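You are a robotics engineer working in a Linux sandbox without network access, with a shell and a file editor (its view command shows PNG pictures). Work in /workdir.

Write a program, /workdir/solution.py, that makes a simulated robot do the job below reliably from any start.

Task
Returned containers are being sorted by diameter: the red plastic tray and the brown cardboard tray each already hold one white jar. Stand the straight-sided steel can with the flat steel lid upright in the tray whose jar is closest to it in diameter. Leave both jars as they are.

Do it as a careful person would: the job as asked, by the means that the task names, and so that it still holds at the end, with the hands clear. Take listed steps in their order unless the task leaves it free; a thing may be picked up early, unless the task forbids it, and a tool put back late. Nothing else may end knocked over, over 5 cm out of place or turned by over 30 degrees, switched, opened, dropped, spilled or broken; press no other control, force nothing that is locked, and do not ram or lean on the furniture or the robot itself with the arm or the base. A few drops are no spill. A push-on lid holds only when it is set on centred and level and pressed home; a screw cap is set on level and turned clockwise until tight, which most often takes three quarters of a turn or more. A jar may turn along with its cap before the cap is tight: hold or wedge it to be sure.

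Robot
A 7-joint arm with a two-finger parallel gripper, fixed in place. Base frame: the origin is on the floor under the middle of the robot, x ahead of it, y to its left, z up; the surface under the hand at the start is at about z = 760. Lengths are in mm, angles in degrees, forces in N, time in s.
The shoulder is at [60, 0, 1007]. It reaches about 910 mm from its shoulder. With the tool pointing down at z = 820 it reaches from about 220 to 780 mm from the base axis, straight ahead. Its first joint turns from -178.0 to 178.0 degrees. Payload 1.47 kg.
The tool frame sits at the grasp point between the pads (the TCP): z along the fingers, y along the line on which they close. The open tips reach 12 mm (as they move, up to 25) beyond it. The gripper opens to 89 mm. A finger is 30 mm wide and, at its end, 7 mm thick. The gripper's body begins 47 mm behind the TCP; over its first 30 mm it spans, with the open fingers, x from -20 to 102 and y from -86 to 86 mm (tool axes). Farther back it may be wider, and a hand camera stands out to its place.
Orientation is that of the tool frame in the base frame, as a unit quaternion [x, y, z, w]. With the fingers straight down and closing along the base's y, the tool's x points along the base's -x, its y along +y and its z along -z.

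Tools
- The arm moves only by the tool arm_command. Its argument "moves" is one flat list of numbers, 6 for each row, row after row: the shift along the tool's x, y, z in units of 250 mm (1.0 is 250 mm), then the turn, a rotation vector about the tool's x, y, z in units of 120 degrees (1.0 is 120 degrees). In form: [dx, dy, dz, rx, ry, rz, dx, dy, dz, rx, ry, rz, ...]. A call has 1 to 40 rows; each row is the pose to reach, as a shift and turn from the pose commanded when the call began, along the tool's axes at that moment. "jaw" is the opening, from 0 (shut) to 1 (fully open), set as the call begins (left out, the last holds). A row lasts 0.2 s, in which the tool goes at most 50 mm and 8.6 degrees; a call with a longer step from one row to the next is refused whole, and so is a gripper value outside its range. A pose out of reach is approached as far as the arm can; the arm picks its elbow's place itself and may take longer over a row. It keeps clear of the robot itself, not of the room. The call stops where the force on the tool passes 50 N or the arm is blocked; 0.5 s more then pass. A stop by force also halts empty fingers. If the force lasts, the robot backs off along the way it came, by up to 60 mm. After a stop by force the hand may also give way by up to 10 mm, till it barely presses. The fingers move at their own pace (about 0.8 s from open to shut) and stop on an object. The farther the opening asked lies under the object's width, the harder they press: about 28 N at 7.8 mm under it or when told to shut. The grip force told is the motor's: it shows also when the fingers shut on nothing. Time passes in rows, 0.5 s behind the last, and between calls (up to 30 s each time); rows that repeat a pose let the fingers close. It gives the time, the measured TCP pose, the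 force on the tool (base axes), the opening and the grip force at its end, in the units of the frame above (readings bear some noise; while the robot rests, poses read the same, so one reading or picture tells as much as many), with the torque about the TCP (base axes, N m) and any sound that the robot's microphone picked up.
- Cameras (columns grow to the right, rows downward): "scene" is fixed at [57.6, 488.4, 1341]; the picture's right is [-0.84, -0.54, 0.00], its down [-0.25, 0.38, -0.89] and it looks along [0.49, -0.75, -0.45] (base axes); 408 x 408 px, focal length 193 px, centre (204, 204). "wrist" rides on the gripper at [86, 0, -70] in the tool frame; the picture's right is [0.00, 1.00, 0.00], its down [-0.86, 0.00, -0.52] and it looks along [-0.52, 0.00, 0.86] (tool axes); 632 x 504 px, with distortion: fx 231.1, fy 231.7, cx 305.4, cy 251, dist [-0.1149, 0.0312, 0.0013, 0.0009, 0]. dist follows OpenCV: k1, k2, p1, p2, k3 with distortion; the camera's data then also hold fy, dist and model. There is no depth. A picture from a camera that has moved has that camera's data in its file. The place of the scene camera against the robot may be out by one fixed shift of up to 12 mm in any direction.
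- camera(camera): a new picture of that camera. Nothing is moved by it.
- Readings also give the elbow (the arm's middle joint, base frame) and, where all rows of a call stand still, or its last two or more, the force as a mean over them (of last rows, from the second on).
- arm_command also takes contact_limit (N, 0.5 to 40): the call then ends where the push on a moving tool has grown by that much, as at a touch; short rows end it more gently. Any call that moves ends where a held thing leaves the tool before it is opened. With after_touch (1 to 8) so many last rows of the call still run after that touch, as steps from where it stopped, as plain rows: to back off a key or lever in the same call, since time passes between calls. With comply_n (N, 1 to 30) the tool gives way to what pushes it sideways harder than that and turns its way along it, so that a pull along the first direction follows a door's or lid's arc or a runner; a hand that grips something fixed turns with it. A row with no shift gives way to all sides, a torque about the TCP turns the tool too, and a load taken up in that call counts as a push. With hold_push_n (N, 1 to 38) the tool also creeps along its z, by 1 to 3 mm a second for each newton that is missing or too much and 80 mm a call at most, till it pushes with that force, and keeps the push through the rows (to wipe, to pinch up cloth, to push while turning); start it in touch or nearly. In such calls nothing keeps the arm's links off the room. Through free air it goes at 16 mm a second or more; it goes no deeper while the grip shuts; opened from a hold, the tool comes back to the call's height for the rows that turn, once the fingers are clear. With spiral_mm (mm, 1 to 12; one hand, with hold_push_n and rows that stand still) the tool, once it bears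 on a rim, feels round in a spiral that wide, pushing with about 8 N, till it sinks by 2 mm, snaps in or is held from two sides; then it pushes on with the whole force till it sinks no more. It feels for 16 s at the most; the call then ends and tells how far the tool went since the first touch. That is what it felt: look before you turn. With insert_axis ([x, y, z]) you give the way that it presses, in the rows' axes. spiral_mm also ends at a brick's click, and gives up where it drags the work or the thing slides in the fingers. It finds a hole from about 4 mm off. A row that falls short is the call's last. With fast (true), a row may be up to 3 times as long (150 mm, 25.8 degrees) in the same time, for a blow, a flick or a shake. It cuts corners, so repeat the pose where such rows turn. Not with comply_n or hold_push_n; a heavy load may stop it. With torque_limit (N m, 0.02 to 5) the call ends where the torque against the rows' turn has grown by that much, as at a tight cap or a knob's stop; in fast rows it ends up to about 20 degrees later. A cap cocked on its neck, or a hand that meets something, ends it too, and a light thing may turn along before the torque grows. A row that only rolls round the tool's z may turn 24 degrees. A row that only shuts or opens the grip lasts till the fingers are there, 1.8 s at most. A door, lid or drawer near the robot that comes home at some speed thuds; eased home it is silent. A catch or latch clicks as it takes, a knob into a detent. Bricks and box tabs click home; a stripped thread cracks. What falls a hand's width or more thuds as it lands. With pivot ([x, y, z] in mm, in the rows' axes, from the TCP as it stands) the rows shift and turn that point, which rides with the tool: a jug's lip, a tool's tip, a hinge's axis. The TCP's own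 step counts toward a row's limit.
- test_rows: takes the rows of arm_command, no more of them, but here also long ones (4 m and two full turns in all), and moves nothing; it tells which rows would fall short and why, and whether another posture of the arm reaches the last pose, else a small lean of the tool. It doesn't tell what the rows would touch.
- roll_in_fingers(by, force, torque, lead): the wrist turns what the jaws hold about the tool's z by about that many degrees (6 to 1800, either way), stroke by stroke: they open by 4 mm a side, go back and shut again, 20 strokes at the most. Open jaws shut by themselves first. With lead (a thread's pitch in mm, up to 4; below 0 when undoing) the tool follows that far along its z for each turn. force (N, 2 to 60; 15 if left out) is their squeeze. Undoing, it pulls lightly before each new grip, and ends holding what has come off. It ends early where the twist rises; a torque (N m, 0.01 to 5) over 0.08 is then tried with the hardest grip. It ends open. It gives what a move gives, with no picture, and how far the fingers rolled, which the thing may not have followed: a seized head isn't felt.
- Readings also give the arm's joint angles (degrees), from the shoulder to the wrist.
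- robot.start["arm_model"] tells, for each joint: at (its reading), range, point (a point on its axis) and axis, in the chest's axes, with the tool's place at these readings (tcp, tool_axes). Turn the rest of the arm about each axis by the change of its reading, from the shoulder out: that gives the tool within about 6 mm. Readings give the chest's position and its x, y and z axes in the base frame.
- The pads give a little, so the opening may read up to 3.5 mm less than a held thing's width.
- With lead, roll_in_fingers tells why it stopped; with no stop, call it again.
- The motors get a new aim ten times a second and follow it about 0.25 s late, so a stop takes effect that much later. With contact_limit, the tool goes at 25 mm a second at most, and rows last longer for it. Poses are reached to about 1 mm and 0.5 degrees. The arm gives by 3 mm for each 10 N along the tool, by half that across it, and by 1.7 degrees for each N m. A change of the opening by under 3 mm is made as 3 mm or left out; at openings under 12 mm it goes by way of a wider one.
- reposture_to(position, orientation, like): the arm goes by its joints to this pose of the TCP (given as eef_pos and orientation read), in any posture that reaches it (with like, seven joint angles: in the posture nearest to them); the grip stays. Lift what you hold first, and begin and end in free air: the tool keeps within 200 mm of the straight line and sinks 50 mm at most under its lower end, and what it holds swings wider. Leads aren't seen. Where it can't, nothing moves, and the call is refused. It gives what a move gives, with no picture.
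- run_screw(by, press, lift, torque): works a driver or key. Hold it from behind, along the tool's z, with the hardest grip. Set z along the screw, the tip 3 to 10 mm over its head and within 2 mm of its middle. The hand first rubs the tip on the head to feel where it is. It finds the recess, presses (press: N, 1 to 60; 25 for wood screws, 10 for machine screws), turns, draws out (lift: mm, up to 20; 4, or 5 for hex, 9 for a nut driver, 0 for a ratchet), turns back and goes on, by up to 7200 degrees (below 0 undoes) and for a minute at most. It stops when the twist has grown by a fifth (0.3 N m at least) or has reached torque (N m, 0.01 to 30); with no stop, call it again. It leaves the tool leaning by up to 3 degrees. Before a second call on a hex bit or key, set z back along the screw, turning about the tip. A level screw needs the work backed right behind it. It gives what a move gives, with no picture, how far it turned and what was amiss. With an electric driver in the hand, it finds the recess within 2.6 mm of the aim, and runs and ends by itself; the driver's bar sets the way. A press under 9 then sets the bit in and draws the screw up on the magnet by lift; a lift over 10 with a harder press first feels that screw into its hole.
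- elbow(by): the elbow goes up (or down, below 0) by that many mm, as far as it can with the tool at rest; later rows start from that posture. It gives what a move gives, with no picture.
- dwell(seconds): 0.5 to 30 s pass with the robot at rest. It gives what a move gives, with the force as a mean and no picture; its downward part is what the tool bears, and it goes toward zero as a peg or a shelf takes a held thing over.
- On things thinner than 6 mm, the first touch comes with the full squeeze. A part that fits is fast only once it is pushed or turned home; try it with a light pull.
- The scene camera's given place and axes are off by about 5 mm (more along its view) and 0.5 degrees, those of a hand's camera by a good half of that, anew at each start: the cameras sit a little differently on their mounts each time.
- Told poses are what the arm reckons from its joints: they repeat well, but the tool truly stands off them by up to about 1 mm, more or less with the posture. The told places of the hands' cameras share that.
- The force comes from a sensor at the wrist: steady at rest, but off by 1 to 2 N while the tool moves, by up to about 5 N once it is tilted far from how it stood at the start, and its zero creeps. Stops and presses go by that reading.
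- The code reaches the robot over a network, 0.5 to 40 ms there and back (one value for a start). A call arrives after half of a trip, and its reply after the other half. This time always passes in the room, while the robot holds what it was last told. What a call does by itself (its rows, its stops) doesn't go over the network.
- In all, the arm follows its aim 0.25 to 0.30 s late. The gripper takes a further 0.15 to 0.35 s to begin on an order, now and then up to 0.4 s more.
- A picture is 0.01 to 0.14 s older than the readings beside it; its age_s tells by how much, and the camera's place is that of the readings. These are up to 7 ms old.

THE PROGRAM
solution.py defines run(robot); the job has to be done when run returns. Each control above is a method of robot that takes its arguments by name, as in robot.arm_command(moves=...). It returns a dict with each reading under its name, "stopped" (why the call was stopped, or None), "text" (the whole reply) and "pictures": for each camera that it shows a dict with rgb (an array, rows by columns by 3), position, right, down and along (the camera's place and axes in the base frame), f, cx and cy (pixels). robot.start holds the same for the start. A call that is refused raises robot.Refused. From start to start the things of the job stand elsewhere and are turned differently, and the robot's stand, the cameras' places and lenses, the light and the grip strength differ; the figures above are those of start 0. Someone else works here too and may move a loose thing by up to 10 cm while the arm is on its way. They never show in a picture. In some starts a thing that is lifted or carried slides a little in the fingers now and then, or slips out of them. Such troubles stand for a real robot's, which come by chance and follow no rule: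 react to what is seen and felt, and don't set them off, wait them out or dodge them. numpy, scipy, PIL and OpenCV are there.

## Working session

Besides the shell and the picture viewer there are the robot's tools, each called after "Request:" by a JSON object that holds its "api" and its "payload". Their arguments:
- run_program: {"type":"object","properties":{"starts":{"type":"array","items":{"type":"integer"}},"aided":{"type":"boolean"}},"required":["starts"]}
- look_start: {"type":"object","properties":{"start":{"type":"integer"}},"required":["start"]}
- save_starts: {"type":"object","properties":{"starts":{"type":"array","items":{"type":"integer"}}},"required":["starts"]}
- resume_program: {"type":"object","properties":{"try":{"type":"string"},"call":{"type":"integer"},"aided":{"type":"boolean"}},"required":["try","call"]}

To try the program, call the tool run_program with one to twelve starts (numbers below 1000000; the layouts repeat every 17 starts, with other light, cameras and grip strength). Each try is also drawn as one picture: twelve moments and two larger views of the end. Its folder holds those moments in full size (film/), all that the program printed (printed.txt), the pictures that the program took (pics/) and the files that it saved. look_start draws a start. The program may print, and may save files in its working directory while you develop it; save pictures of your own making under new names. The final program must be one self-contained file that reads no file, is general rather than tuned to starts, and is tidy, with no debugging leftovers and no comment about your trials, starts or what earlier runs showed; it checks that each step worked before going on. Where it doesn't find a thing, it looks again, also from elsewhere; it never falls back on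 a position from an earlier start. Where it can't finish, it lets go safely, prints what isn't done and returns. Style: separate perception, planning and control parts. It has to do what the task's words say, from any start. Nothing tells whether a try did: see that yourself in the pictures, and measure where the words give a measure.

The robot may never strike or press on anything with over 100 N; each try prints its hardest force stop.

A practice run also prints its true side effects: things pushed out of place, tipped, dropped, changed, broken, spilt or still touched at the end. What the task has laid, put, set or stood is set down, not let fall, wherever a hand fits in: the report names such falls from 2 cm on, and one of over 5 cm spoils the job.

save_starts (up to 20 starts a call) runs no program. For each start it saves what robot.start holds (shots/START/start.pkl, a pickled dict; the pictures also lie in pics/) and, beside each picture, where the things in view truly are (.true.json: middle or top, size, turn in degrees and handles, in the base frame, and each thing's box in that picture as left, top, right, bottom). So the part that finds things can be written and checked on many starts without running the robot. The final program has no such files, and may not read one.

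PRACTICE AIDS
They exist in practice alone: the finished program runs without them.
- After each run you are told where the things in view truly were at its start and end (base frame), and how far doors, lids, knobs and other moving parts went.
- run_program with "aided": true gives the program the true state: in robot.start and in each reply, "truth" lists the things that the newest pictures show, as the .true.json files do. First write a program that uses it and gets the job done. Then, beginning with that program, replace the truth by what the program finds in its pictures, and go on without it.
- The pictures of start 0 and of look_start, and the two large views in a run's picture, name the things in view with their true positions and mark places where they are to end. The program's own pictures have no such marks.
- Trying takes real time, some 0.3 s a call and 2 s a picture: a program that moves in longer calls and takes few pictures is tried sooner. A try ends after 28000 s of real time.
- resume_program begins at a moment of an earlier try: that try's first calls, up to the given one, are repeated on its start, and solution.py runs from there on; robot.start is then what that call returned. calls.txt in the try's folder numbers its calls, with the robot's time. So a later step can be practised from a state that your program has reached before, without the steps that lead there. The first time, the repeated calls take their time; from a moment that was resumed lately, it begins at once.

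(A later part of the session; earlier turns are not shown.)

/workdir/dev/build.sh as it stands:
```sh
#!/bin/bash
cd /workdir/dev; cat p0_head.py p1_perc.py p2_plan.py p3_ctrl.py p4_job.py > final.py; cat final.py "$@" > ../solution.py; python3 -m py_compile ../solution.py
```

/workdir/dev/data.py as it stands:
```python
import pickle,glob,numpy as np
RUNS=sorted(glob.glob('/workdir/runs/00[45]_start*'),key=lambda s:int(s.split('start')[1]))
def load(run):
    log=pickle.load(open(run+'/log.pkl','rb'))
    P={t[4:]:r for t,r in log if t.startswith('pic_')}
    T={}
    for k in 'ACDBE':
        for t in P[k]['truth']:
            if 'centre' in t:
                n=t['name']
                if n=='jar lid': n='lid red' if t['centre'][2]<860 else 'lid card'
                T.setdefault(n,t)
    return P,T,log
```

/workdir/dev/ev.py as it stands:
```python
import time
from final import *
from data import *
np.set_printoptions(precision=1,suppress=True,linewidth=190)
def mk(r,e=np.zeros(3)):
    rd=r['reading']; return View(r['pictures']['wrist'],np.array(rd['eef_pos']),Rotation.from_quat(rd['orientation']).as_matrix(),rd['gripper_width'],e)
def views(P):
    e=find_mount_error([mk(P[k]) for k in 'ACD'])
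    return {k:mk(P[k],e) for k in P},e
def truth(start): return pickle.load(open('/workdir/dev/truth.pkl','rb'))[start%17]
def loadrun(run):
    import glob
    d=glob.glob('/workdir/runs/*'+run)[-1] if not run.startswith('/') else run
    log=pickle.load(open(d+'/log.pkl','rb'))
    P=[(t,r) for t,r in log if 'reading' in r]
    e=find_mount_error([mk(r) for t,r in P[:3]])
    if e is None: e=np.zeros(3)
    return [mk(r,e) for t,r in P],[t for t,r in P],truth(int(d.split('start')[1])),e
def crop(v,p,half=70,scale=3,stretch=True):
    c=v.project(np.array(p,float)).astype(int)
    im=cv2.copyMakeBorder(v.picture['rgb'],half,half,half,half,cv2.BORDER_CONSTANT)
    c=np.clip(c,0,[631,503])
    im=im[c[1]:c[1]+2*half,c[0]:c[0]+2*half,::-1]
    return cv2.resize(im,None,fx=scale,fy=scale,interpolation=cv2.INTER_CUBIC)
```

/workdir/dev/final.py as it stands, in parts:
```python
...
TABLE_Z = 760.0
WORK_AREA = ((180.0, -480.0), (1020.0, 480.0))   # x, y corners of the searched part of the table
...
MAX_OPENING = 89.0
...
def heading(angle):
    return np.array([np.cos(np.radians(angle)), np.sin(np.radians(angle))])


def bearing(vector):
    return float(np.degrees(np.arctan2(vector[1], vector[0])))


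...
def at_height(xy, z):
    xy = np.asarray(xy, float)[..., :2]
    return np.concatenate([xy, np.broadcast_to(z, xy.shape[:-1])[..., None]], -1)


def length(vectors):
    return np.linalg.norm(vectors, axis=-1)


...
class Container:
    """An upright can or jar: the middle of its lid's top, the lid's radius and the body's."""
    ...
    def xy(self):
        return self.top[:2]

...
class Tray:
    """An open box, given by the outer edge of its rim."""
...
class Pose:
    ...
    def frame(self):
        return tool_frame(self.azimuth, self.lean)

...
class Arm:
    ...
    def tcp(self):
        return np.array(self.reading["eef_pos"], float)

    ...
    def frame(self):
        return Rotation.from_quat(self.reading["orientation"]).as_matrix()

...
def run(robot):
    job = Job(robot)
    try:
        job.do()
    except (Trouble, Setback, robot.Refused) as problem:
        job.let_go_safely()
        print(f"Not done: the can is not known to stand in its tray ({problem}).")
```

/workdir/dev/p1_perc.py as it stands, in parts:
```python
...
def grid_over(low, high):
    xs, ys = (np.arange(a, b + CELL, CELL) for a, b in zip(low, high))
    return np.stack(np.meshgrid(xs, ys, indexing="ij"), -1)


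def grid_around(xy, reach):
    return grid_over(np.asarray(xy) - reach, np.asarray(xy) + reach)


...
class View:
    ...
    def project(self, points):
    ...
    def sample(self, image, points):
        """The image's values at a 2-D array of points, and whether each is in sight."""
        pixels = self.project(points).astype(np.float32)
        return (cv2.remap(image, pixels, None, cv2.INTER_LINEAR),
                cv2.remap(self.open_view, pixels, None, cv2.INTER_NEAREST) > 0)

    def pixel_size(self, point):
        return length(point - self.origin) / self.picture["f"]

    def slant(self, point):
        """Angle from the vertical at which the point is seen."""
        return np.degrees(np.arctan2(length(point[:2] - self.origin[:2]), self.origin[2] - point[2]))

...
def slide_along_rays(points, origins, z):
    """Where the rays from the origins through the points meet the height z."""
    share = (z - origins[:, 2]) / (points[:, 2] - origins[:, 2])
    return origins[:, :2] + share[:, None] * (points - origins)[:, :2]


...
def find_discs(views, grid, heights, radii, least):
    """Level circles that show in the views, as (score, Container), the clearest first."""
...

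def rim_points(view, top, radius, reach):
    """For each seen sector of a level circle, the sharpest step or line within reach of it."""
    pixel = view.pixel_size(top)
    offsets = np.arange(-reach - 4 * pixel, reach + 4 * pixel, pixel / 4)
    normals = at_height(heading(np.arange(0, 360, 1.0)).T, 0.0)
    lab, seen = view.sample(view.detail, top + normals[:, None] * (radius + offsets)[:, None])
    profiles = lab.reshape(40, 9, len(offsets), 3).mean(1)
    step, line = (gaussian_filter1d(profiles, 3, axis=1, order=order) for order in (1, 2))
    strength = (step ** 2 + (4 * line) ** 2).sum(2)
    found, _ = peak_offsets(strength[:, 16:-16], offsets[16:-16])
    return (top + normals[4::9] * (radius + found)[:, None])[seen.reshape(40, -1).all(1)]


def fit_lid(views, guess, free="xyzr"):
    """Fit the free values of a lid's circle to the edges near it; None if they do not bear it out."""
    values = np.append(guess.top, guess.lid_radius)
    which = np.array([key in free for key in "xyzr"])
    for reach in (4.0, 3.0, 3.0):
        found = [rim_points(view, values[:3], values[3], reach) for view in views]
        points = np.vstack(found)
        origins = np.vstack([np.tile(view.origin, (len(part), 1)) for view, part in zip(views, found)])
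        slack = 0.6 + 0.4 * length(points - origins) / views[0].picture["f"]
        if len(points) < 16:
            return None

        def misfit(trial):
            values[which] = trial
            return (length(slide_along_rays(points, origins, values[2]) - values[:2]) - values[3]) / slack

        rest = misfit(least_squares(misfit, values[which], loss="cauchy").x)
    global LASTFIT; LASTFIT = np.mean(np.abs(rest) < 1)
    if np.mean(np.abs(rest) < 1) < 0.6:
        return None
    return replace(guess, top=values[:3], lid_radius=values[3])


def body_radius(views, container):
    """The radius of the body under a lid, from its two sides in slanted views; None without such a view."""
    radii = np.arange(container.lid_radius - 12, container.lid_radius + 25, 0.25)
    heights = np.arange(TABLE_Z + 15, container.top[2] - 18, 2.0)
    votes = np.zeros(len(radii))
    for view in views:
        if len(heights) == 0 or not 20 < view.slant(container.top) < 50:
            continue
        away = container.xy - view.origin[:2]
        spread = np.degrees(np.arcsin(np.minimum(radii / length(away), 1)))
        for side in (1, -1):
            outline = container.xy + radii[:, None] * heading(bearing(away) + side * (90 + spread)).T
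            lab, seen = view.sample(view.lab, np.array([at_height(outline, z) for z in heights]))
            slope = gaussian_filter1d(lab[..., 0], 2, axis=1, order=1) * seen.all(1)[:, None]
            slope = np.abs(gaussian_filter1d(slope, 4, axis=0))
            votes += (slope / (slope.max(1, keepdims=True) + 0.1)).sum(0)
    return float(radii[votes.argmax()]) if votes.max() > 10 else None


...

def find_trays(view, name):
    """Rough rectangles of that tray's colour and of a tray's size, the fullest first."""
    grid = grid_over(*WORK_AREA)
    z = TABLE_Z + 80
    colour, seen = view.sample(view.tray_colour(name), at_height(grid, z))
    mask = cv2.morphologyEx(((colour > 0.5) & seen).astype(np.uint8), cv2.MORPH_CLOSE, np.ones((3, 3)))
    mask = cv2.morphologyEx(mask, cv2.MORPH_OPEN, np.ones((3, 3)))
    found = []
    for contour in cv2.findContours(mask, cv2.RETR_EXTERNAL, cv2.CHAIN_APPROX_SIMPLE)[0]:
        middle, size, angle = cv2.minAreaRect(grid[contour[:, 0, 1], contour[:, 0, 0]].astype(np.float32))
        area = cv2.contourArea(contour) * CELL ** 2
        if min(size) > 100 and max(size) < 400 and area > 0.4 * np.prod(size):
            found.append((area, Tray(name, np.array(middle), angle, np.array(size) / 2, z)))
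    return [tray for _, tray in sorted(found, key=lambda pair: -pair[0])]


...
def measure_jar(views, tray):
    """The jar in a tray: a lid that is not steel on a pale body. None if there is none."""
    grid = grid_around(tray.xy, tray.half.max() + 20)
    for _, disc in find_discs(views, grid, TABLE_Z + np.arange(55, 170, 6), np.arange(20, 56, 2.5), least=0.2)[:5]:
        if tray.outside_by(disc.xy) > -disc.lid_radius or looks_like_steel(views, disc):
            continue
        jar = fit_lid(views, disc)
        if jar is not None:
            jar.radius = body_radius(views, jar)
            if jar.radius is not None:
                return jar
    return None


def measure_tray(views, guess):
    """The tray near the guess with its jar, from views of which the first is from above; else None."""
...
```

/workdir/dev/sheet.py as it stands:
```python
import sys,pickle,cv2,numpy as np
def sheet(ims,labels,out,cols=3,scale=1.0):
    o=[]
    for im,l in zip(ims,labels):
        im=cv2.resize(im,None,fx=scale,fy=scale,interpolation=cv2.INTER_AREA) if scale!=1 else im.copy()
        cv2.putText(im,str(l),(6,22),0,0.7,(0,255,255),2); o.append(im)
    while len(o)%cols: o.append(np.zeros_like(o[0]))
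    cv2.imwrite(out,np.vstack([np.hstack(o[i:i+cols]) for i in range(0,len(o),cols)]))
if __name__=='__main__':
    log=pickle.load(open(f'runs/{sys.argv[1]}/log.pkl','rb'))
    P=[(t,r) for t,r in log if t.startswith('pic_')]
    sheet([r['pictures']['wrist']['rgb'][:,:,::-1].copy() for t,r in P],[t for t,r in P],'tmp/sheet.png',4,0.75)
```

```bash
cd /workdir/dev && python3 - <<'E'
s=open('p1_perc.py').read()
a=s.index('def body_radius('); b=s.index('def find_trays(')
new='''def body_radius(views, container, radii, white):
    """Which of the radii the body under a lid has, by its two sides in slanted views; None if they do not show."""
    heights = np.arange(TABLE_Z + 15, container.top[2] - 18, 2.0)
    votes = np.zeros(len(radii))
    for view in views:
        if len(heights) == 0 or not 20 < view.slant(container.top) < 50:
            continue
        away = container.xy - view.origin[:2]
        spread = np.degrees(np.arcsin(np.minimum(radii / length(away), 1)))
        for side in (1, -1):
            outline = container.xy + radii[:, None] * heading(bearing(away) + side * (90 + spread)).T
            lab, seen = view.sample(view.lab, np.array([at_height(outline, z) for z in heights]))
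            whiteness = lab[..., 0] - length(lab[..., 1:])
            drop = -gaussian_filter1d(whiteness, 2, axis=1, order=1) * seen.all(1)[:, None]
            drop = gaussian_filter1d(drop, 4, axis=0)
            edge = np.maximum(drop, 0) if white else np.abs(drop)
            votes += (edge / (edge.max(1, keepdims=True) + (0.5 if white else 0.1))).sum(0)
    global LASTVOTES; LASTVOTES = votes.max()
    return float(radii[votes.argmax()]) if votes.max() > 8 else None


def looks_like_steel(views, container):
    """Whether the lid is an even, colourless mid grey in the steepest view that shows it."""
    patch = at_height(grid_around(container.xy, container.lid_radius / 2), container.top[2])
    for view in sorted(views, key=lambda v: v.slant(container.top)):
        lab, seen = view.sample(view.lab, patch)
        if seen.mean() > 0.5:
            lightness, *tint = np.median(lab[seen], axis=0)
            global LASTCOL; LASTCOL = lightness, length(tint), lab[seen][:, 0].std()
            return 35 < lightness < 78 and length(tint) < 6 and lab[seen][:, 0].std() < 5
    return False


def find_can_lids(views, grid, heights):
    """Steel discs over the table that the fingers can span, as (score, Container), the clearest first."""
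    discs = find_discs(views, grid, heights, np.arange(30, MAX_OPENING / 2, 1.5), least=0.2)
    return [(score, disc) for score, disc in discs
            if disc.xy[0] > WORK_AREA[0][0] + disc.lid_radius and looks_like_steel(views, disc)]


def guess_cans(views):
    """Where the can may stand, from overviews taken one by one; the likeliest place first."""
    found = [(score - 0.005 * max(view.slant(disc.top) - 30, 0), disc) for view in views
             for score, disc in find_can_lids([view], grid_over(*WORK_AREA), [TABLE_Z + 110])]
    guesses = []
    for score, disc in sorted(found, key=lambda pair: -pair[0]):
        if score > 0.25 and all(length(disc.xy - other.xy) > 60 for other in guesses):
            guesses.append(disc)
    return guesses


def measure_can(views, guess):
    """The can near the guess, if the views show a steel lid on a body about as wide; else None."""
    for _, disc in find_can_lids(views, grid_around(guess.xy, 160), TABLE_Z + np.arange(80, 150, 6))[:3]:
        can = fit_lid(views, disc)
        if can is not None and looks_like_steel(views, can):
            can.radius = body_radius(views, can, can.lid_radius + np.arange(-7, 0.1, 0.25), white=False)
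            if can.radius is not None:
                return can
    return None


def track_lid(view, known, reach):
    """A known container's present place within reach of its last one, from one view; None if not seen."""
    grid = grid_around(known.xy, reach + known.lid_radius + 6)
    for _, disc in find_discs([view], grid, [known.top[2]], [known.lid_radius], least=0.22)[:3]:
        found = fit_lid([view], replace(known, top=disc.top), free="xy")
        if found is not None and length(found.xy - known.xy) < reach:
            return found
    return None


'''
s=s[:a]+new+s[b:]
s=s.replace("jar.radius = body_radius(views, jar)","jar.radius = body_radius(views, jar, jar.lid_radius + np.arange(-8, 25, 0.25), white=True)")
s=s.replace("np.arange(20, 56, 2.5), least=0.2)[:5]","np.arange(22, 54, 2.0), least=0.2)[:5]")
s=s.replace("if np.mean(np.abs(rest) < 1) < 0.6:","if np.mean(np.abs(rest) < 1) < 0.55:")
open('p1_perc.py','w').write(s)
E
./build.sh devlog.py; cat > t5.py <<'E'
from ev import *
import final,glob,sys
from multiprocessing import Pool
def one(run):
    V,tags,T,e=loadrun(run)
    c=np.array(T['pot lid']['centre'])+[0,0,7]
    out=[]
    t0=time.process_time(); g=guess_cans(V[:3]); t1=time.process_time()
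    out.append(f"{run[-8:]} e {e} guesses {[ (round(length(x.xy-c[:2]))) for x in g]} {t1-t0:.1f}s")
    i=3; n=0
    while i+2<len(V) and n<7:
        if not all('look_round' in t for t in tags[i:i+3]): i+=1; continue
        vs=[V[i+1],V[i],V[i+2]]; t0=time.process_time()
        if 'find_tray' in tags[i]:
            name,tn,ln=min([('red tray','reject tray','lid red'),('cardboard tray','card tray','lid card')],key=lambda k:length(np.array(T[k[1]]['centre'][:2])-vs[0].origin[:2]))
            tc=np.array(T[tn]['centre']); t=measure_tray(vs,Tray(name,tc[:2],0,np.ones(2),840))
            out.append(f"   {i} {name} "+("None" if t is None else f"d {t.xy-tc[:2]} size {2*t.half} rim {t.rim_z:.0f} jar d {t.jar.top-np.array(T[ln]['centre'])-[0,0,8]} lid {2*t.jar.lid_radius:.1f} body {2*t.jar.radius:.1f} q {final.LASTFIT:.2f} votes {final.LASTVOTES:.0f} col {np.array(final.LASTCOL)}")+f" {time.process_time()-t0:.1f}s"); n+=1
        elif length(vs[0].origin[:2]-c[:2])<100 or 'check' in tags[i]:
            can=measure_can(vs,Container(at_height(vs[0].origin,870.),39))
            out.append(f"   {i} can "+("None" if can is None else f"d {can.top-c} lid {2*can.lid_radius:.1f} body {2*can.radius:.1f} q {final.LASTFIT:.2f} votes {final.LASTVOTES:.0f} col {np.array(final.LASTCOL)}")+f" {time.process_time()-t0:.1f}s"); n+=1
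        i+=3
    return out
if __name__=='__main__':
    for o in Pool(2).map(one,sorted(glob.glob('/workdir/runs/'+sys.argv[1]+'_start*'))): print('\n'.join(o))
E
time python3 t5.py '00[67]'
```

```text
start100 e [-0.5  2.1 -7.7] guesses [3, 506] 0.9s
   3 red tray d [0.5 1.9] size [258.  241.9] rim 820 jar d [ 1.2  0.8 -0.9] lid 80.7 body 90.7 q 0.57 votes 104 col [27.6 42.2  0.7] 1.5s
   6 cardboard tray None 1.5s
   9 can d [0.1 0.7 0.9] lid 77.9 body 71.9 q 0.81 votes 95 col [47.   1.9  1.3] 0.6s
   16 can d [222.6 -28.6   4.9] lid 78.3 body 71.8 q 0.87 votes 137 col [47.9  1.1  1.1] 0.6s
start114 e [ 2.6  0.4 -3.9] guesses [2, 583, 596] 1.0s
   3 red tray d [1.3 0.6] size [244.2 263.5] rim 814 jar d [-0.1  0.2 -4. ] lid 82.2 body 91.7 q 0.57 votes 97 col [29.9 45.1  0.5] 1.6s
   6 cardboard tray d [0.2 1.9] size [259.4 157.9] rim 859 jar d [-0.8  1.  -0.2] lid 65.6 body 72.1 q 0.74 votes 60 col [21.7  2.4  0.5] 1.6s
   52 can d [-0.3  0.2 -2. ] lid 79.0 body 71.5 q 0.69 votes 76 col [48.6  0.4  0.5] 0.6s
   59 can d [593.3   7.3   4.5] lid 78.8 body 72.3 q 0.98 votes 147 col [50.5  0.3  1. ] 0.6s
start105 e [ 2.  -0.8  0.3] guesses [1] 1.0s
   3 red tray d [ 0.9 -0.3] size [262.9 244.4] rim 815 jar d [ 0.1 -0.  -5.3] lid 83.0 body 91.5 q 0.58 votes 93 col [32.9 47.9  0.4] 1.6s
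   6 red tray d [ 1.  -0.7] size [242.2 260.8] rim 818 jar d [ 0.5  0.1 -5.2] lid 83.3 body 91.3 q 0.56 votes 102 col [33.8 47.3  0.6] 1.5s
   9 cardboard tray d [-0.3  0.5] size [157.9 258.1] rim 861 jar d [-0.3 -0.2  0.2] lid 65.4 body 71.4 q 0.64 votes 61 col [19.3  1.7  0.4] 1.5s
   12 can d [ 0.2  0.1 -2.4] lid 79.1 body 75.6 q 0.80 votes 96 col [50.2  1.7  0.4] 0.6s
   24 can d [ 0.3 -0.3 -2.2] lid 79.5 body 77.0 q 0.87 votes 99 col [49.6  1.8  0.6] 0.6s
   31 can d [558.5 -13.8   5.9] lid 78.3 body 72.3 q 1.00 votes 153 col [49.2  1.4  0.5] 0.6s
start107 e [2.  3.2 3.4] guesses [1, 521, 178] 1.0s
   3 red tray d [ 0.7 -0.1] size [262.1 243.3] rim 815 jar d [ 0.1 -0.2 -2.8] lid 81.4 body 91.9 q 0.69 votes 113 col [32.5 47.3  0.4] 1.5s
   6 red tray d [-0.8 -0.8] size [261.5 245.2] rim 816 jar d [-0.1 -0.9 -0.4] lid 79.9 body 91.4 q 0.72 votes 111 col [36.1 49.6  0.6] 1.5s
   9 cardboard tray None 1.5s
   15 can d [ 0.2  0.3 -1.7] lid 79.1 body 76.1 q 0.81 votes 91 col [49.4  0.8  0.6] 0.6s
   19 can d [ 0.   0.2 -1.7] lid 79.1 body 75.1 q 0.78 votes 88 col [49.6  0.9  0.6] 0.6s
   23 can d [ 0.2  0.1 -2.1] lid 78.9 body 76.4 q 0.79 votes 83 col [49.9  1.   0.6] 0.6s
   27 can d [ 0.4  0.7 -1.9] lid 78.8 body 76.3 q 0.78 votes 88 col [49.6  0.9  0.5] 0.6s
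start111 e [ 4.9 -3.8 -5.6] guesses [2, 583] 1.0s
   3 red tray d [ 0.5 -0.3] size [243.  261.8] rim 818 jar d [ 0.5 -0.  -0.8] lid 81.1 body 91.1 q 0.55 votes 105 col [34.9 48.7  0.6] 1.5s
   6 cardboard tray None 1.5s
   34 can d [0.2 0.8 0.3] lid 78.6 body 71.6 q 0.77 votes 92 col [52.5  1.5  1. ] 0.6s
   41 can d [462.9 -72.4   5. ] lid 79.5 body 73.0 q 0.98 votes 145 col [49.4  1.4  0.6] 0.6s
start112 e [ 0.3  2.3 -0.8] guesses [4, 537] 1.0s
   3 red tray None 1.5s
   6 red tray d [0.8 2.5] size [245.5 265. ] rim 814 jar d [ 0.   1.3 -1.8] lid 79.6 body 91.1 q 0.74 votes 108 col [34.2 46.   0.6] 1.5s
   9 cardboard tray d [-1.6  1.2] size [259.2 159.3] rim 859 jar d [-0.9  0.7 -2.5] lid 67.3 body 72.3 q 0.56 votes 137 col [20.1  1.2  0.5] 1.5s
   12 can d [-0.8 -0.1 -0.1] lid 78.7 body 70.7 q 0.73 votes 84 col [51.4  2.8  1.5] 0.6s
   17 can d [-0.6  0.2  0.6] lid 78.5 body 71.5 q 0.73 votes 92 col [51.1  2.9  1.4] 0.6s
   22 can d [-0.5  0.2  0.3] lid 78.5 body 69.5 q 0.77 votes 90 col [51.   2.9  1.3] 0.6s
   29 can d [411.4 137.3   5.4] lid 78.5 body 73.0 q 0.91 votes 134 col [47.4  1.9  0.5] 0.6s
start115 e [ 1.4 -0.7 -0.8] guesses [2, 572] 1.0s
   3 red tray d [-1.   2.1] size [261.  243.3] rim 818 jar d [-0.8  1.8 -1.4] lid 81.4 body 91.4 q 0.61 votes 112 col [33.2 46.6  0.6] 1.5s
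   6 red tray d [-1.4  0.3] size [243.1 260.3] rim 819 jar d [-1.2 -0.2  1.9] lid 79.0 body 91.0 q 0.86 votes 113 col [34.6 46.5  0.7] 1.5s
   9 cardboard tray None 1.6s
   12 can d [-1.  -0.8 -1.9] lid 78.8 body 74.3 q 0.62 votes 81 col [49.9  1.3  0.8] 0.6s
   27 can d [-1.4 -0.4 -1.8] lid 78.8 body 76.8 q 0.60 votes 81 col [51.   1.3  0.6] 0.6s
   49 can d [-1.4 -0.5 -1.6] lid 78.9 body 76.9 q 0.57 votes 85 col [50.9  1.4  0.6] 0.6s
   74 can d [-1.2 -0.6 -1.7] lid 78.8 body 76.3 q 0.62 votes 82 col [50.1  1.4  0.8] 0.6s
start116 e [ 4.   1.6 -5.8] guesses [0] 1.0s
   3 red tray d [ 0.3 -0.6] size [246.2 264.5] rim 813 jar d [ 0.3 -0.3 -6.2] lid 82.8 body 92.3 q 0.59 votes 104 col [32.5 48.   0.5] 1.5s
   6 cardboard tray d [-0.2  1. ] size [157.5 256.3] rim 860 jar d [-0.2  1.2 -1.6] lid 67.0 body 72.5 q 0.60 votes 129 col [19.5  1.7  0.5] 1.5s
   9 can d [-0.3 -0.5 -1.5] lid 78.9 body 71.9 q 0.67 votes 102 col [50.1  2.3  1. ] 0.6s
   14 can d [-0.6  0.  -1.1] lid 78.8 body 71.8 q 0.64 votes 109 col [50.2  2.4  1.1] 0.6s
   19 can d [-0.3 -0.4 -1.8] lid 78.8 body 71.8 q 0.69 votes 105 col [50.   2.4  0.9] 0.6s
   24 can d [-0.2 -0.1 -1.5] lid 78.8 body 72.3 q 0.63 votes 100 col [50.2  2.3  1. ] 0.6s
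   29 can d [-0.3 -0.5 -1.3] lid 78.7 body 71.7 q 0.73 votes 105 col [50.   2.5  1.1] 0.6s
real	0m52.266s
user	1m30.336s
sys	0m6.891s
```

```bash
cd /workdir/dev && python3 - <<'E'
from ev import *
from sheet import sheet
ims=[];lab=[]
for run,i,ln,r in [('start115',9,'lid card',32),('start116',3,'lid red',39),('start115',12,'pot lid',39.3)]:
    V,tags,T,e=loadrun(run)
    c=np.array(T[ln]['centre'])+[0,0,7.5]
    for v in V[i:i+3]:
        H=50;S=5
        im=crop(v,c,H,S); c0=v.project(c).astype(int)
        for p in v.project(c+r*at_height(heading(np.arange(0,360,9)).T,0.)):
            cv2.circle(im,tuple(((p-c0+H+0.5)*S).astype(int).tolist()),1,(0,255,0),-1)
        for p in v.project(rim_points(v,c,r,4)):
            cv2.circle(im,tuple(((p-c0+H+0.5)*S).astype(int).tolist()),2,(0,0,255),-1)
        ims.append(im); lab.append(f'{run} s{v.slant(c):.0f}')
sheet(ims,lab,'/workdir/tmp/sheet.png',3,0.9)
E
```

```text
(no output)
```

View /workdir/tmp/sheet.png

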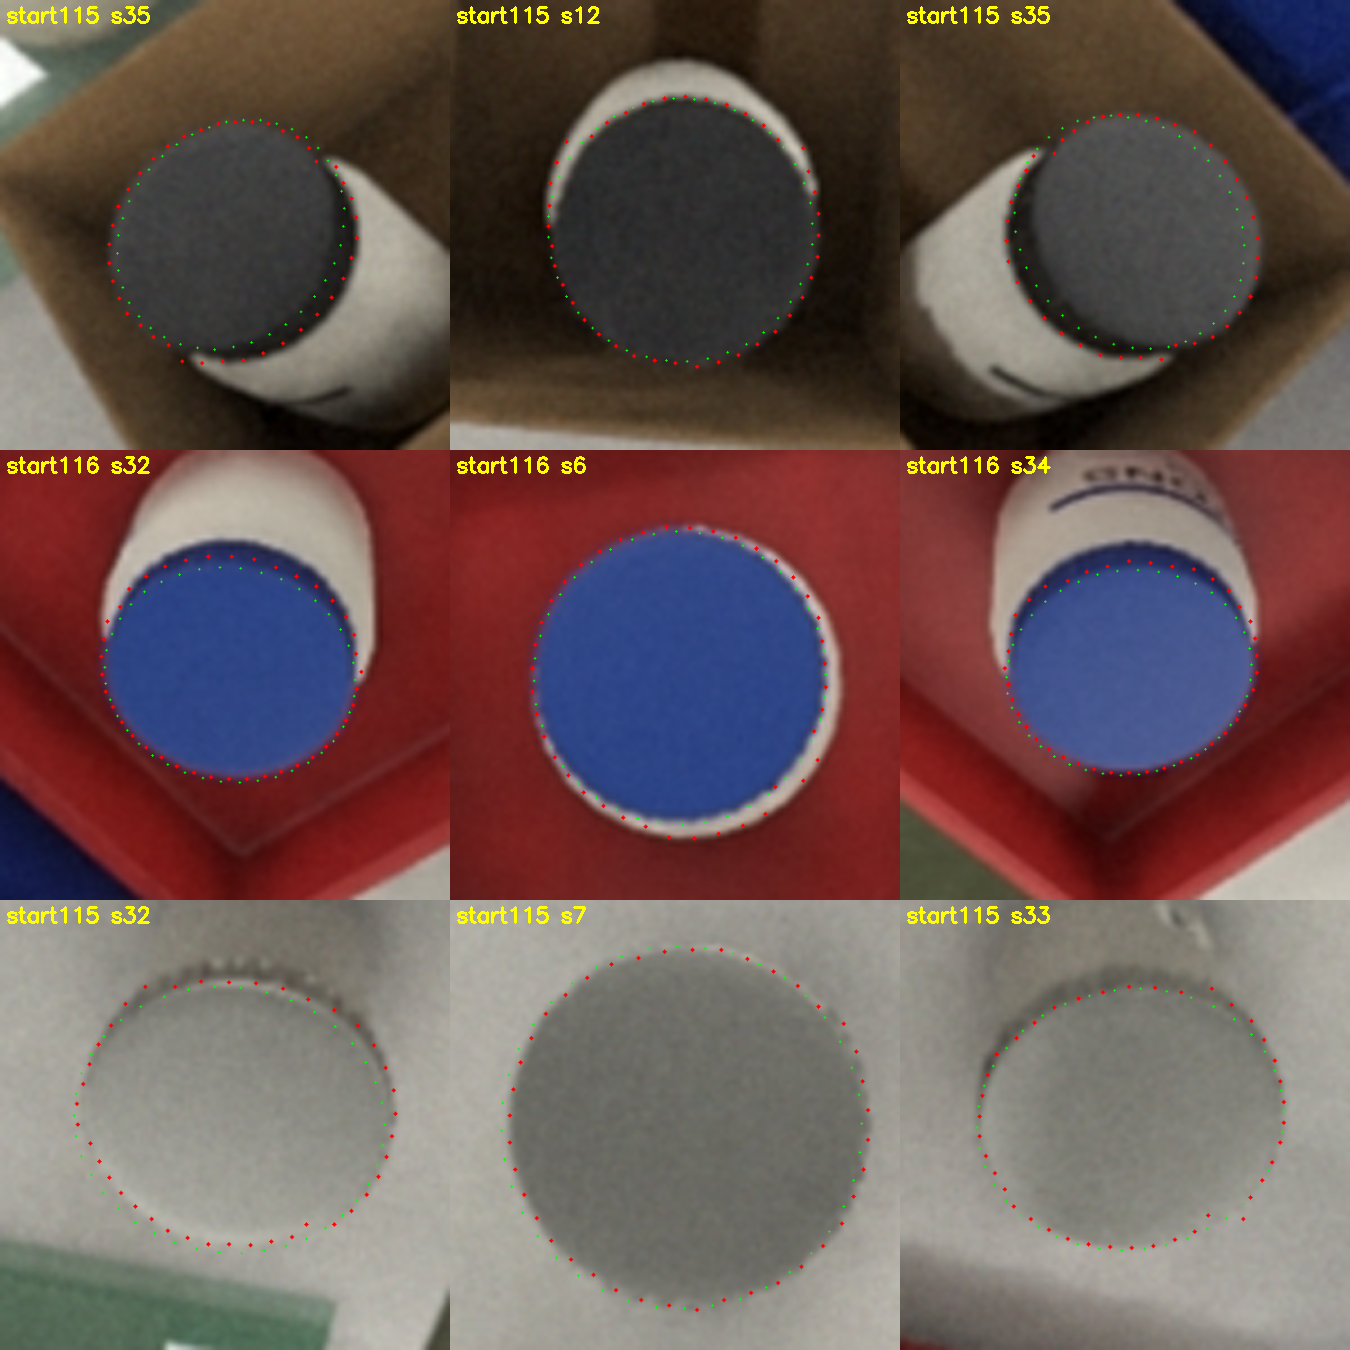

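```bash
cd /workdir/dev && python3 - <<'E'
s=open('p1_perc.py').read()
a=s.index('def rim_points('); b=s.index('def fit_lid(')
new='''def rim_points(view, top, radius, reach):
    """For each seen sector of a level circle, the sharp step or line that lies close to it."""
    pixel = view.pixel_size(top)
    offsets = np.arange(-reach - 2 * pixel, reach + 2 * pixel, pixel / 4)
    normals = at_height(heading(np.arange(0, 360, 1.0)).T, 0.0)
    detail, seen = view.sample(view.detail, top + normals[:, None] * (radius + offsets)[:, None])
    profiles = detail.reshape(40, 9, len(offsets), 3).mean(1)
    step, line = (gaussian_filter1d(profiles, 2, axis=1, order=order) for order in (1, 2))
    strength = gaussian_filter1d((step ** 2 + (4 * line) ** 2).sum(2), 2, axis=1)
    peaks = (strength == maximum_filter(strength, (1, 7))) & (np.abs(offsets) < reach + pixel)
    found = offsets[(peaks * strength ** 0.25 * np.exp(-(offsets / (reach + pixel)) ** 2)).argmax(1)]
    return (top + normals[4::9] * (radius + found)[:, None])[seen.reshape(40, -1).all(1)]


'''
s=s[:a]+new+s[b:]
s=s.replace("for reach in (4.0, 3.0, 3.0):","for reach in (4.0, 3.0, 2.5):")
open('p1_perc.py','w').write(s)
E
./build.sh devlog.py;  time python3 t5.py '00[67]' | cut -c1-150
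```

```text
start100 e [-0.5  2.1 -7.7] guesses [3, 506] 1.0s
   3 red tray d [0.5 1.9] size [258.  241.9] rim 820 jar d [0.9 1.3 2.9] lid 77.8 body 90.3 q 0.72 votes 106 col [27.6 42.2  0.7] 1.5s
   6 cardboard tray d [-0.3  1.7] size [257.4 158. ] rim 859 jar d [ 0.9  1.2 -8.8] lid 68.0 body 73.5 q 0.56 votes 173 col [19.8  1.8  0.6] 1.5s
   9 can d [0.1 0.8 1. ] lid 77.8 body 71.8 q 0.83 votes 95 col [47.   1.9  1.2] 0.6s
   16 can d [222.6 -28.6   4.9] lid 78.2 body 72.2 q 0.90 votes 138 col [47.9  1.1  1.1] 0.6s
start114 e [ 2.6  0.4 -3.9] guesses [2, 583, 596] 1.0s
   3 red tray d [1.3 0.6] size [244.2 263.5] rim 814 jar d [-0.4  0.4 -3.4] lid 82.3 body 91.8 q 0.69 votes 100 col [29.9 45.1  0.5] 1.5s
   6 cardboard tray d [0.2 1.9] size [259.4 157.9] rim 859 jar d [-0.8  1.   1.8] lid 63.6 body 72.1 q 0.72 votes 61 col [21.7  2.4  0.5] 1.6s
   52 can d [-0.3  0.4 -1.4] lid 78.8 body 73.8 q 0.75 votes 77 col [48.6  0.4  0.5] 0.6s
   59 can d [593.3   7.4   4.7] lid 78.7 body 72.2 q 0.99 votes 147 col [50.5  0.3  1. ] 0.6s
start105 e [ 2.  -0.8  0.3] guesses [1] 1.0s
   3 red tray d [ 0.9 -0.3] size [262.9 244.4] rim 815 jar d [-0.1  0.2 -5. ] lid 83.2 body 91.2 q 0.64 votes 91 col [32.9 47.9  0.4] 1.6s
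   6 red tray d [ 1.  -0.7] size [242.2 260.8] rim 818 jar d [ 0.5 -1.1  1.3] lid 78.4 body 90.9 q 0.80 votes 117 col [33.8 47.3  0.6] 1.6s
   9 cardboard tray d [-0.3  0.5] size [157.9 258.1] rim 861 jar d [-0.4  0.1  2.3] lid 63.5 body 71.5 q 0.77 votes 61 col [19.3  1.7  0.4] 1.6s
   12 can d [ 0.1  0.1 -2.3] lid 78.8 body 75.3 q 0.77 votes 97 col [50.2  1.7  0.4] 0.6s
   24 can d [ 0.3 -0.3 -2.1] lid 79.4 body 76.9 q 0.82 votes 100 col [49.6  1.8  0.6] 0.6s
   31 can d [558.5 -13.8   6. ] lid 78.1 body 72.1 q 1.00 votes 154 col [49.2  1.4  0.5] 0.6s
start107 e [2.  3.2 3.4] guesses [1, 521, 178] 1.0s
   3 red tray d [ 0.7 -0.1] size [262.1 243.3] rim 815 jar d [-0.7  0.2 -4. ] lid 83.6 body 91.6 q 0.67 votes 101 col [32.5 47.3  0.4] 1.6s
   6 red tray None 1.5s
   9 cardboard tray d [0.4 1. ] size [261.3 161.6] rim 854 jar d [ 0.3  0.3 -1.8] lid 64.7 body 73.7 q 0.75 votes 213 col [20.9  2.2  0.5] 1.5s
   15 can d [ 0.1  0.3 -1.6] lid 78.9 body 76.4 q 0.85 votes 92 col [49.4  0.8  0.6] 0.6s
   19 can d [-0.   0.2 -1.5] lid 78.9 body 75.4 q 0.82 votes 88 col [49.6  0.9  0.6] 0.6s
   23 can d [ 0.1  0.2 -1.9] lid 78.8 body 76.8 q 0.86 votes 85 col [49.9  1.   0.6] 0.6s
   27 can d [ 0.3  0.7 -1.7] lid 78.7 body 76.7 q 0.79 votes 88 col [49.6  0.9  0.5] 0.6s
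start111 e [ 4.9 -3.8 -5.6] guesses [2, 583] 1.0s
   3 red tray d [ 0.5 -0.3] size [243.  261.8] rim 818 jar d [-0.2  1.1 -3.9] lid 83.7 body 91.2 q 0.60 votes 90 col [34.9 48.7  0.6] 1.5s
   6 cardboard tray None 1.5s
   34 can d [0.2 0.8 0.4] lid 78.5 body 71.5 q 0.76 votes 92 col [52.5  1.5  1. ] 0.6s
   41 can d [462.9 -72.4   5. ] lid 79.4 body 72.9 q 0.97 votes 145 col [49.4  1.4  0.6] 0.6s
start112 e [ 0.3  2.3 -0.8] guesses [4, 537] 1.0s
   3 red tray None 1.6s
   6 red tray d [0.8 2.5] size [245.5 265. ] rim 814 jar d [ 0.   1.7 -0.3] lid 78.4 body 91.4 q 0.81 votes 109 col [34.2 46.   0.6] 1.6s
   9 cardboard tray d [-1.6  1.2] size [259.2 159.3] rim 859 jar d [-1.4  0.6  1.1] lid 64.3 body 72.3 q 0.69 votes 144 col [20.1  1.2  0.5] 1.6s
   12 can d [-0.9 -0.1  0.1] lid 78.6 body 71.6 q 0.76 votes 86 col [51.4  2.8  1.5] 0.6s
   17 can d [-0.6  0.2  0.7] lid 78.3 body 71.8 q 0.76 votes 92 col [51.1  2.9  1.4] 0.6s
   22 can d [-0.5  0.3  0.5] lid 78.4 body 69.4 q 0.77 votes 90 col [50.9  2.9  1.3] 0.6s
   29 can d [411.4 137.3   5.4] lid 78.4 body 72.9 q 0.91 votes 134 col [47.4  1.9  0.5] 0.6s
start115 e [ 1.4 -0.7 -0.8] guesses [2, 572] 1.0s
   3 red tray d [-1.   2.1] size [261.  243.3] rim 818 jar d [-1.5  2.5 -3. ] lid 83.7 body 91.2 q 0.60 votes 98 col [33.2 46.6  0.6] 1.5s
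   6 red tray d [-1.4  0.3] size [243.1 260.3] rim 819 jar d [-1.3  0.1  2.6] lid 78.4 body 90.9 q 0.85 votes 117 col [34.6 46.5  0.7] 1.5s
   9 cardboard tray d [-0.7 -0.7] size [256.9 157.7] rim 861 jar d [-1.6 -1.4 -6. ] lid 66.8 body 72.8 q 0.70 votes 127 col [19.9  1.7  0.7] 1.5s
   12 can d [-1.1 -0.8 -2. ] lid 78.8 body 74.3 q 0.63 votes 81 col [50.   1.3  0.8] 0.6s
   27 can d [-1.3 -0.4 -1.6] lid 78.6 body 76.6 q 0.62 votes 81 col [51.   1.3  0.6] 0.6s
   49 can d [-1.5 -0.6 -1.2] lid 78.5 body 76.5 q 0.58 votes 86 col [50.9  1.4  0.6] 0.6s
   74 can d [-1.2 -0.8 -1.3] lid 78.6 body 76.1 q 0.63 votes 82 col [50.1  1.4  0.8] 0.6s
start116 e [ 4.   1.6 -5.8] guesses [0] 1.0s
   3 red tray d [ 0.3 -0.6] size [246.2 264.5] rim 813 jar d [ 0.3 -0.8 -3.7] lid 80.6 body 92.1 q 0.81 votes 113 col [32.5 48.   0.5] 1.5s
   6 cardboard tray d [-0.2  1. ] size [157.5 256.3] rim 860 jar d [-0.6  1.2  1.3] lid 64.0 body 72.5 q 0.71 votes 133 col [19.5  1.7  0.5] 1.5s
   9 can d [-0.3 -0.9 -2.2] lid 78.9 body 71.9 q 0.72 votes 99 col [50.1  2.3  1. ] 0.6s
   14 can d [-0.7 -1.1 -3.1] lid 79.2 body 71.7 q 0.67 votes 103 col [50.2  2.4  1.1] 0.6s
   19 can d [-0.5 -0.9 -2.9] lid 79.1 body 72.1 q 0.72 votes 102 col [50.   2.4  1. ] 0.6s
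   24 can d [-0.3 -0.6 -2.2] lid 78.9 body 72.4 q 0.68 votes 97 col [50.2  2.3  1. ] 0.6s
   29 can d [-0.3 -0.4 -1.2] lid 78.8 body 71.8 q 0.72 votes 105 col [50.   2.5  1.1] 0.6s
real	0m51.889s
user	1m30.543s
sys	0m6.566s
```

```bash
cd /workdir/dev && python3 - <<'E'
s=open('p1_perc.py').read()
a=s.index('def fit_lid('); b=s.index('def body_radius(')
new='''def fit_lid(views, guess, free="xyzr"):
    """Fit the free values of a lid's circle to the edges near it; None if they do not bear it out."""
    values = np.append(guess.top, guess.lid_radius)
    which = np.array([key in free for key in "xyzr"])
    for reach in (5.0, 3.0, 2.5):
        found = [rim_points(view, values[:3], values[3], reach) for view in views]
        points = np.vstack(found)
        origins = np.vstack([np.tile(view.origin, (len(part), 1)) for view, part in zip(views, found)])
        if len(views) > 1:
            # On the near side the lid's lower edge shows too, and would falsify its height.
            far_side = ((points - origins) * (points - values[:3]))[:, :2].sum(1) > 0
            points, origins = points[far_side], origins[far_side]
        if len(points) < 16:
            return None
        slack = 0.6 + 0.4 * length(points - origins) / views[0].picture["f"]

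        def misfit(trial):
            values[which] = trial
            return (length(slide_along_rays(points, origins, values[2]) - values[:2]) - values[3]) / slack

        rest = misfit(least_squares(misfit, values[which], loss="cauchy").x)
    global LASTFIT; LASTFIT = np.mean(np.abs(rest) < 1)
    if np.mean(np.abs(rest) < 1) < 0.5:
        return None
    return replace(guess, top=values[:3], lid_radius=values[3])


'''
s=s[:a]+new+s[b:]
open('p1_perc.py','w').write(s)
E
./build.sh devlog.py;  time python3 t5.py '00[67]' | cut -c1-130
```

```text
start100 e [-0.5  2.1 -7.7] guesses [3, 506] 1.0s
   3 red tray d [0.5 1.9] size [258.  241.9] rim 820 jar d [1.  1.2 2.4] lid 78.1 body 90.6 q 0.94 votes 107 col [27.6 42.2  0.7] 
   6 cardboard tray d [-0.3  1.7] size [257.4 158. ] rim 859 jar d [-0.4  0.8  2.2] lid 62.5 body 72.5 q 0.90 votes 203 col [19.8 
   9 can d [0.1 0.9 1.1] lid 77.7 body 72.2 q 0.82 votes 94 col [47.   1.9  1.2] 0.6s
   16 can d [222.4 -28.7   5.1] lid 78.1 body 72.1 q 0.87 votes 134 col [47.9  1.1  1.1] 0.6s
start114 e [ 2.6  0.4 -3.9] guesses [2, 583, 596] 1.0s
   3 red tray d [1.3 0.6] size [244.2 263.5] rim 814 jar d [-0.3  0.4 -2.7] lid 81.5 body 91.5 q 0.77 votes 100 col [29.9 45.1  0.
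   6 cardboard tray d [0.2 1.9] size [259.4 157.9] rim 859 jar d [-1.  1.  1.] lid 64.2 body 72.2 q 0.88 votes 61 col [21.7  2.4  
   52 can d [-0.3  0.4 -0.6] lid 78.1 body 73.6 q 0.85 votes 77 col [48.6  0.4  0.5] 0.6s
   59 can d [593.3   7.3   4.4] lid 78.9 body 72.4 q 1.00 votes 147 col [50.5  0.3  1. ] 0.6s
start105 e [ 2.  -0.8  0.3] guesses [1] 1.0s
   3 red tray d [ 0.9 -0.3] size [262.9 244.4] rim 815 jar d [-0.1  0.  -2.9] lid 81.6 body 91.1 q 0.77 votes 95 col [32.9 47.9  0
   6 red tray d [ 1.  -0.7] size [242.2 260.8] rim 818 jar d [ 0.4 -1.   0.9] lid 78.5 body 90.5 q 0.96 votes 116 col [33.8 47.3  
   9 cardboard tray d [-0.3  0.5] size [157.9 258.1] rim 861 jar d [-0.6 -0.   2.2] lid 63.3 body 71.8 q 0.96 votes 61 col [19.3  
   12 can d [ 0.2 -0.  -2.9] lid 79.5 body 75.5 q 0.87 votes 96 col [50.2  1.7  0.4] 0.6s
   24 can d [ 0.4 -0.4 -2.6] lid 79.8 body 76.8 q 0.89 votes 98 col [49.6  1.8  0.6] 0.6s
   31 can d [558.5 -13.8   6. ] lid 78.2 body 72.2 q 1.00 votes 153 col [49.2  1.4  0.5] 0.6s
start107 e [2.  3.2 3.4] guesses [1, 521, 178] 1.0s
   3 red tray d [ 0.7 -0.1] size [262.1 243.3] rim 815 jar d [ 0.4 -0.6 -0.2] lid 78.8 body 91.8 q 0.98 votes 114 col [32.5 47.3  
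   6 red tray d [-0.8 -0.8] size [261.5 245.2] rim 816 jar d [-0.1 -0.6  0.8] lid 78.9 body 91.4 q 0.93 votes 114 col [36.1 49.6  
   9 cardboard tray d [0.4 1. ] size [261.3 161.6] rim 854 jar d [ 0.6  0.4 -1.7] lid 64.2 body 73.7 q 0.97 votes 216 col [20.9  2
   15 can d [ 0.1  0.4 -1.2] lid 78.4 body 75.9 q 0.88 votes 92 col [49.4  0.8  0.6] 0.6s
   19 can d [-0.   0.3 -1.1] lid 78.4 body 74.9 q 0.84 votes 90 col [49.6  0.9  0.6] 0.6s
   23 can d [ 0.1  0.1 -1.4] lid 78.2 body 76.2 q 0.92 votes 85 col [49.8  1.   0.6] 0.6s
   27 can d [ 0.3  0.8 -2. ] lid 78.8 body 76.3 q 0.85 votes 88 col [49.6  0.9  0.5] 0.6s
start111 e [ 4.9 -3.8 -5.6] guesses [2, 583] 1.0s
   3 red tray d [ 0.5 -0.3] size [243.  261.8] rim 818 jar d [ 0.5 -0.4  2.1] lid 78.6 body 91.1 q 0.97 votes 112 col [34.9 48.7  
   6 cardboard tray d [ 0.4 -0. ] size [157.4 257.1] rim 860 jar d [ 0.6 -0.5  0.4] lid 64.8 body 73.3 q 0.88 votes 130 col [20.7 
   34 can d [0.1 0.8 1.1] lid 77.9 body 71.4 q 0.79 votes 92 col [52.4  1.5  1. ] 0.6s
   41 can d [462.8 -72.5   5.2] lid 79.2 body 72.7 q 0.99 votes 144 col [49.4  1.4  0.6] 0.6s
start112 e [ 0.3  2.3 -0.8] guesses [4, 537] 0.9s
   3 red tray d [-0.7  2.5] size [257.6 242.6] rim 822 jar d [-0.   2.8  1.7] lid 81.1 body 88.1 q 0.57 votes 69 col [33.2 45.8  0
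   6 red tray d [0.8 2.5] size [245.5 265. ] rim 814 jar d [ 0.   1.7 -1.1] lid 79.0 body 91.5 q 0.96 votes 108 col [34.2 46.   0.
   9 cardboard tray d [-1.6  1.2] size [259.2 159.3] rim 859 jar d [-0.9  0.6  1.5] lid 63.3 body 72.3 q 0.97 votes 141 col [20.1 
   12 can d [-0.7  0.3  0.7] lid 78.2 body 70.7 q 0.70 votes 85 col [51.4  2.8  1.4] 0.6s
   17 can d [-0.3  0.4  1.4] lid 77.7 body 69.7 q 0.74 votes 90 col [51.   2.9  1.4] 0.6s
   22 can d [-0.2  0.4  1.4] lid 77.4 body 69.4 q 0.85 votes 93 col [50.8  2.9  1.3] 0.6s
   29 can d [411.2 137.1   5.8] lid 78.1 body 73.1 q 0.86 votes 132 col [47.4  1.9  0.5] 0.6s
start115 e [ 1.4 -0.7 -0.8] guesses [2, 572] 0.9s
   3 red tray d [-1.   2.1] size [261.  243.3] rim 818 jar d [-0.7  1.2  1.4] lid 78.5 body 91.5 q 0.98 votes 113 col [33.2 46.6  
   6 red tray d [-1.4  0.3] size [243.1 260.3] rim 819 jar d [-1.3  0.   2.8] lid 78.2 body 90.7 q 1.00 votes 117 col [34.6 46.5  
   9 cardboard tray d [-0.7 -0.7] size [256.9 157.7] rim 861 jar d [-1.  -1.5  3.2] lid 62.9 body 72.4 q 0.81 votes 138 col [19.9 
   12 can d [-1.3 -0.7 -2.8] lid 79.3 body 73.8 q 0.68 votes 79 col [50.   1.3  0.8] 0.6s
   27 can d [-1.6 -0.3 -2.1] lid 79.1 body 76.6 q 0.74 votes 78 col [51.   1.3  0.6] 0.6s
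   49 can d [-1.6 -0.4 -1.8] lid 79.1 body 77.1 q 0.61 votes 85 col [51.   1.4  0.6] 0.6s
   74 can d [-1.4 -0.5 -2.3] lid 79.1 body 76.1 q 0.69 votes 80 col [50.1  1.4  0.8] 0.6s
start116 e [ 4.   1.6 -5.8] guesses [0] 1.0s
   3 red tray d [ 0.3 -0.6] size [246.2 264.5] rim 813 jar d [ 0.4 -0.9 -3.1] lid 79.8 body 92.3 q 0.97 votes 113 col [32.5 48.   
   6 cardboard tray d [-0.2  1. ] size [157.5 256.3] rim 860 jar d [-0.3  1.3  0.9] lid 64.2 body 72.7 q 0.93 votes 132 col [19.5 
   9 can d [-0.3 -1.6 -3.3] lid 79.1 body 72.1 q 0.80 votes 96 col [50.2  2.3  1.1] 0.6s
   14 can d [-0.5 -1.6 -3.1] lid 78.9 body 71.9 q 0.79 votes 100 col [50.3  2.4  1.1] 0.6s
   19 can d [-0.4 -1.3 -3. ] lid 79.0 body 72.5 q 0.84 votes 100 col [50.   2.4  1. ] 0.6s
   24 can d [-0.3 -1.3 -3.1] lid 79.0 body 73.0 q 0.80 votes 97 col [50.2  2.3  1.1] 0.6s
   29 can d [-0.4 -1.5 -3.1] lid 79.1 body 72.6 q 0.79 votes 101 col [50.1  2.5  1.1] 0.6s
real	0m50.807s
user	1m27.664s
sys	0m5.619s
```

```bash
cd /workdir/dev && python3 - <<'E'
from ev import *
from sheet import sheet
ims=[];lab=[]
for run in ['start100','start112','start111','start105']:
    V,tags,T,e=loadrun(run)
    for i in [i for i,t in enumerate(tags) if 'carry' in t]:
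        v=V[i]; ims.append(v.picture['rgb'][:,:,::-1].copy()); lab.append(f'{run} {i} lean {np.degrees(np.arcsin(v.frame[2,0])):.0f} z {v.tcp[2]:.0f}')
sheet(ims,lab,'/workdir/tmp/sheet.png',4,0.7)
E
grep -v PIC ../runs/007_start105/dev.txt | tail -22 | cut -c1-190
```

```text
move<travel<look_from<look_round<inspect_can<find_can 69.2 [657.7, -409.5, 985.5] [98, -76, -82, 81, -95, 74, 36] F [0.0, -0.1, 0.0] w 88.8 0.1 None []
move<travel<look_from<look_round<inspect_can<find_can 70.9 [733.5, -300.5, 984.4] [111, -74, -84, 76, -93, 73, 34] F [0.0, 0.1, -0.2] w 88.8 0.1 None []
move<travel<look_from<survey<surveys<find_can 75.5 [403.4, 116.6, 1116.6] [92, -71, -36, 137, -58, 86, 47] F [0.1, -0.4, -0.2] w 88.8 0.2 None []
move<travel<look_from<survey<surveys<find_can 79.0 [415.2, -82.5, 1115.9] [68, -61, -35, 132, -62, 99, 83] F [0.0, -0.2, 0.1] w 88.8 0.2 None []
move<travel<look_from<survey<surveys<find_can 81.0 [651.8, 19.5, 1114.4] [110, -55, -70, 100, -70, 76, 39] F [-0.2, 0.3, -0.1] w 88.8 0.1 None []
move<travel<look_from<look_round<inspect_can<find_can 86.1 [322.6, 58.5, 1017.8] [76, -62, -40, 141, -35, 93, 116] F [-0.2, -0.2, -0.1] w 88.8 0.1 None []
move<travel<look_from<look_round<inspect_can<find_can 88.0 [274.9, 130.0, 984.8] [87, -53, -20, 156, -44, 91, 118] F [-0.1, -0.2, -0.5] w 88.8 0.0 None []
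move<travel<look_from<look_round<inspect_can<find_can 93.1 [281.0, 154.7, 1019.7] [126, -85, -43, 137, -48, 116, -16] F [0.0, -0.1, 0.1] w 88.8 0.1 None []
move<travel<pick 95.7 [329.3, 115.2, 990.8] [100, -111, -58, 140, -46, 100, -43] F [0.6, -0.9, -0.3] w 88.8 0.0 None []
move<pick 97.1 [328.1, 114.7, 916.1] [87, -107, -74, 147, -51, 91, -54] F [0.1, -0.5, 0.0] w 88.8 0.0 None []
move<pick 100.5 [328.4, 113.5, 850.5] [80, -96, -87, 150, -55, 79, -64] F [-0.1, -0.2, 0.0] w 88.8 0.1 None []
set_jaw<pick 102.4 [328.8, 113.4, 851.0] [80, -96, -87, 150, -55, 78, -64] F [-0.2, -0.5, 3.2] w 78.3 27.7 None []
move<move_can<carry 104.4 [329.0, 114.0, 1001.8] [89, -92, -61, 141, -34, 87, -55] F [-0.2, -0.5, -2.6] w 78.3 27.0 None []
move<move_can<carry 107.6 [642.7, 9.4, 1017.9] [95, -59, -81, 119, -66, 43, 11] F [0.0, -0.8, -2.6] w 78.3 28.0 None []
move<move_can<carry 110.0 [885.7, 94.9, 1001.8] [161, -72, -103, 40, -64, 55, -7] F [0.1, -1.5, -2.8] w 78.3 27.9 None []
move<place 117.2 [885.3, 100.1, 855.2] [156, -83, -108, 51, -71, 40, -3] F [-0.7, -0.9, -1.7] w 78.3 27.4 stopped in row 32: the force on the tool changed by as much as was asked; the comman
set_jaw<release<place 118.4 [885.4, 100.2, 855.5] [157, -83, -108, 50, -70, 41, -4] F [-0.1, -0.5, -0.2] w 88.8 0.1 None []
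rise_to<release<place 120.2 [884.1, 99.6, 971.1] [159, -74, -104, 45, -66, 52, -6] F [0.1, -0.7, 0.1] w 88.8 0.0 None []
move<travel<look_from<look_round<inspect_can<check_result 121.9 [841.1, -38.5, 996.8] [145, -62, -110, 58, -68, 60, 24] F [0.0, -0.6, -0.1] w 88.8 0.1 None []
move<travel<look_from<look_round<inspect_can<check_result 123.4 [823.0, 93.0, 997.0] [152, -60, -108, 64, -69, 61, 27] F [-0.2, -0.7, 0.0] w 88.8 0.0 None []
move<travel<look_from<look_round<inspect_can<check_result 125.2 [807.9, 223.6, 996.6] [164, -62, -108, 58, -70, 62, 25] F [-0.1, -0.6, 0.0] w 88.8 0.0 None []
rise_to 126.4 [808.0, 223.9, 999.5] [165, -62, -108, 58, -70, 62, 24] F [-0.2, -0.2, -0.2] w 88.8 0.1 None []
```

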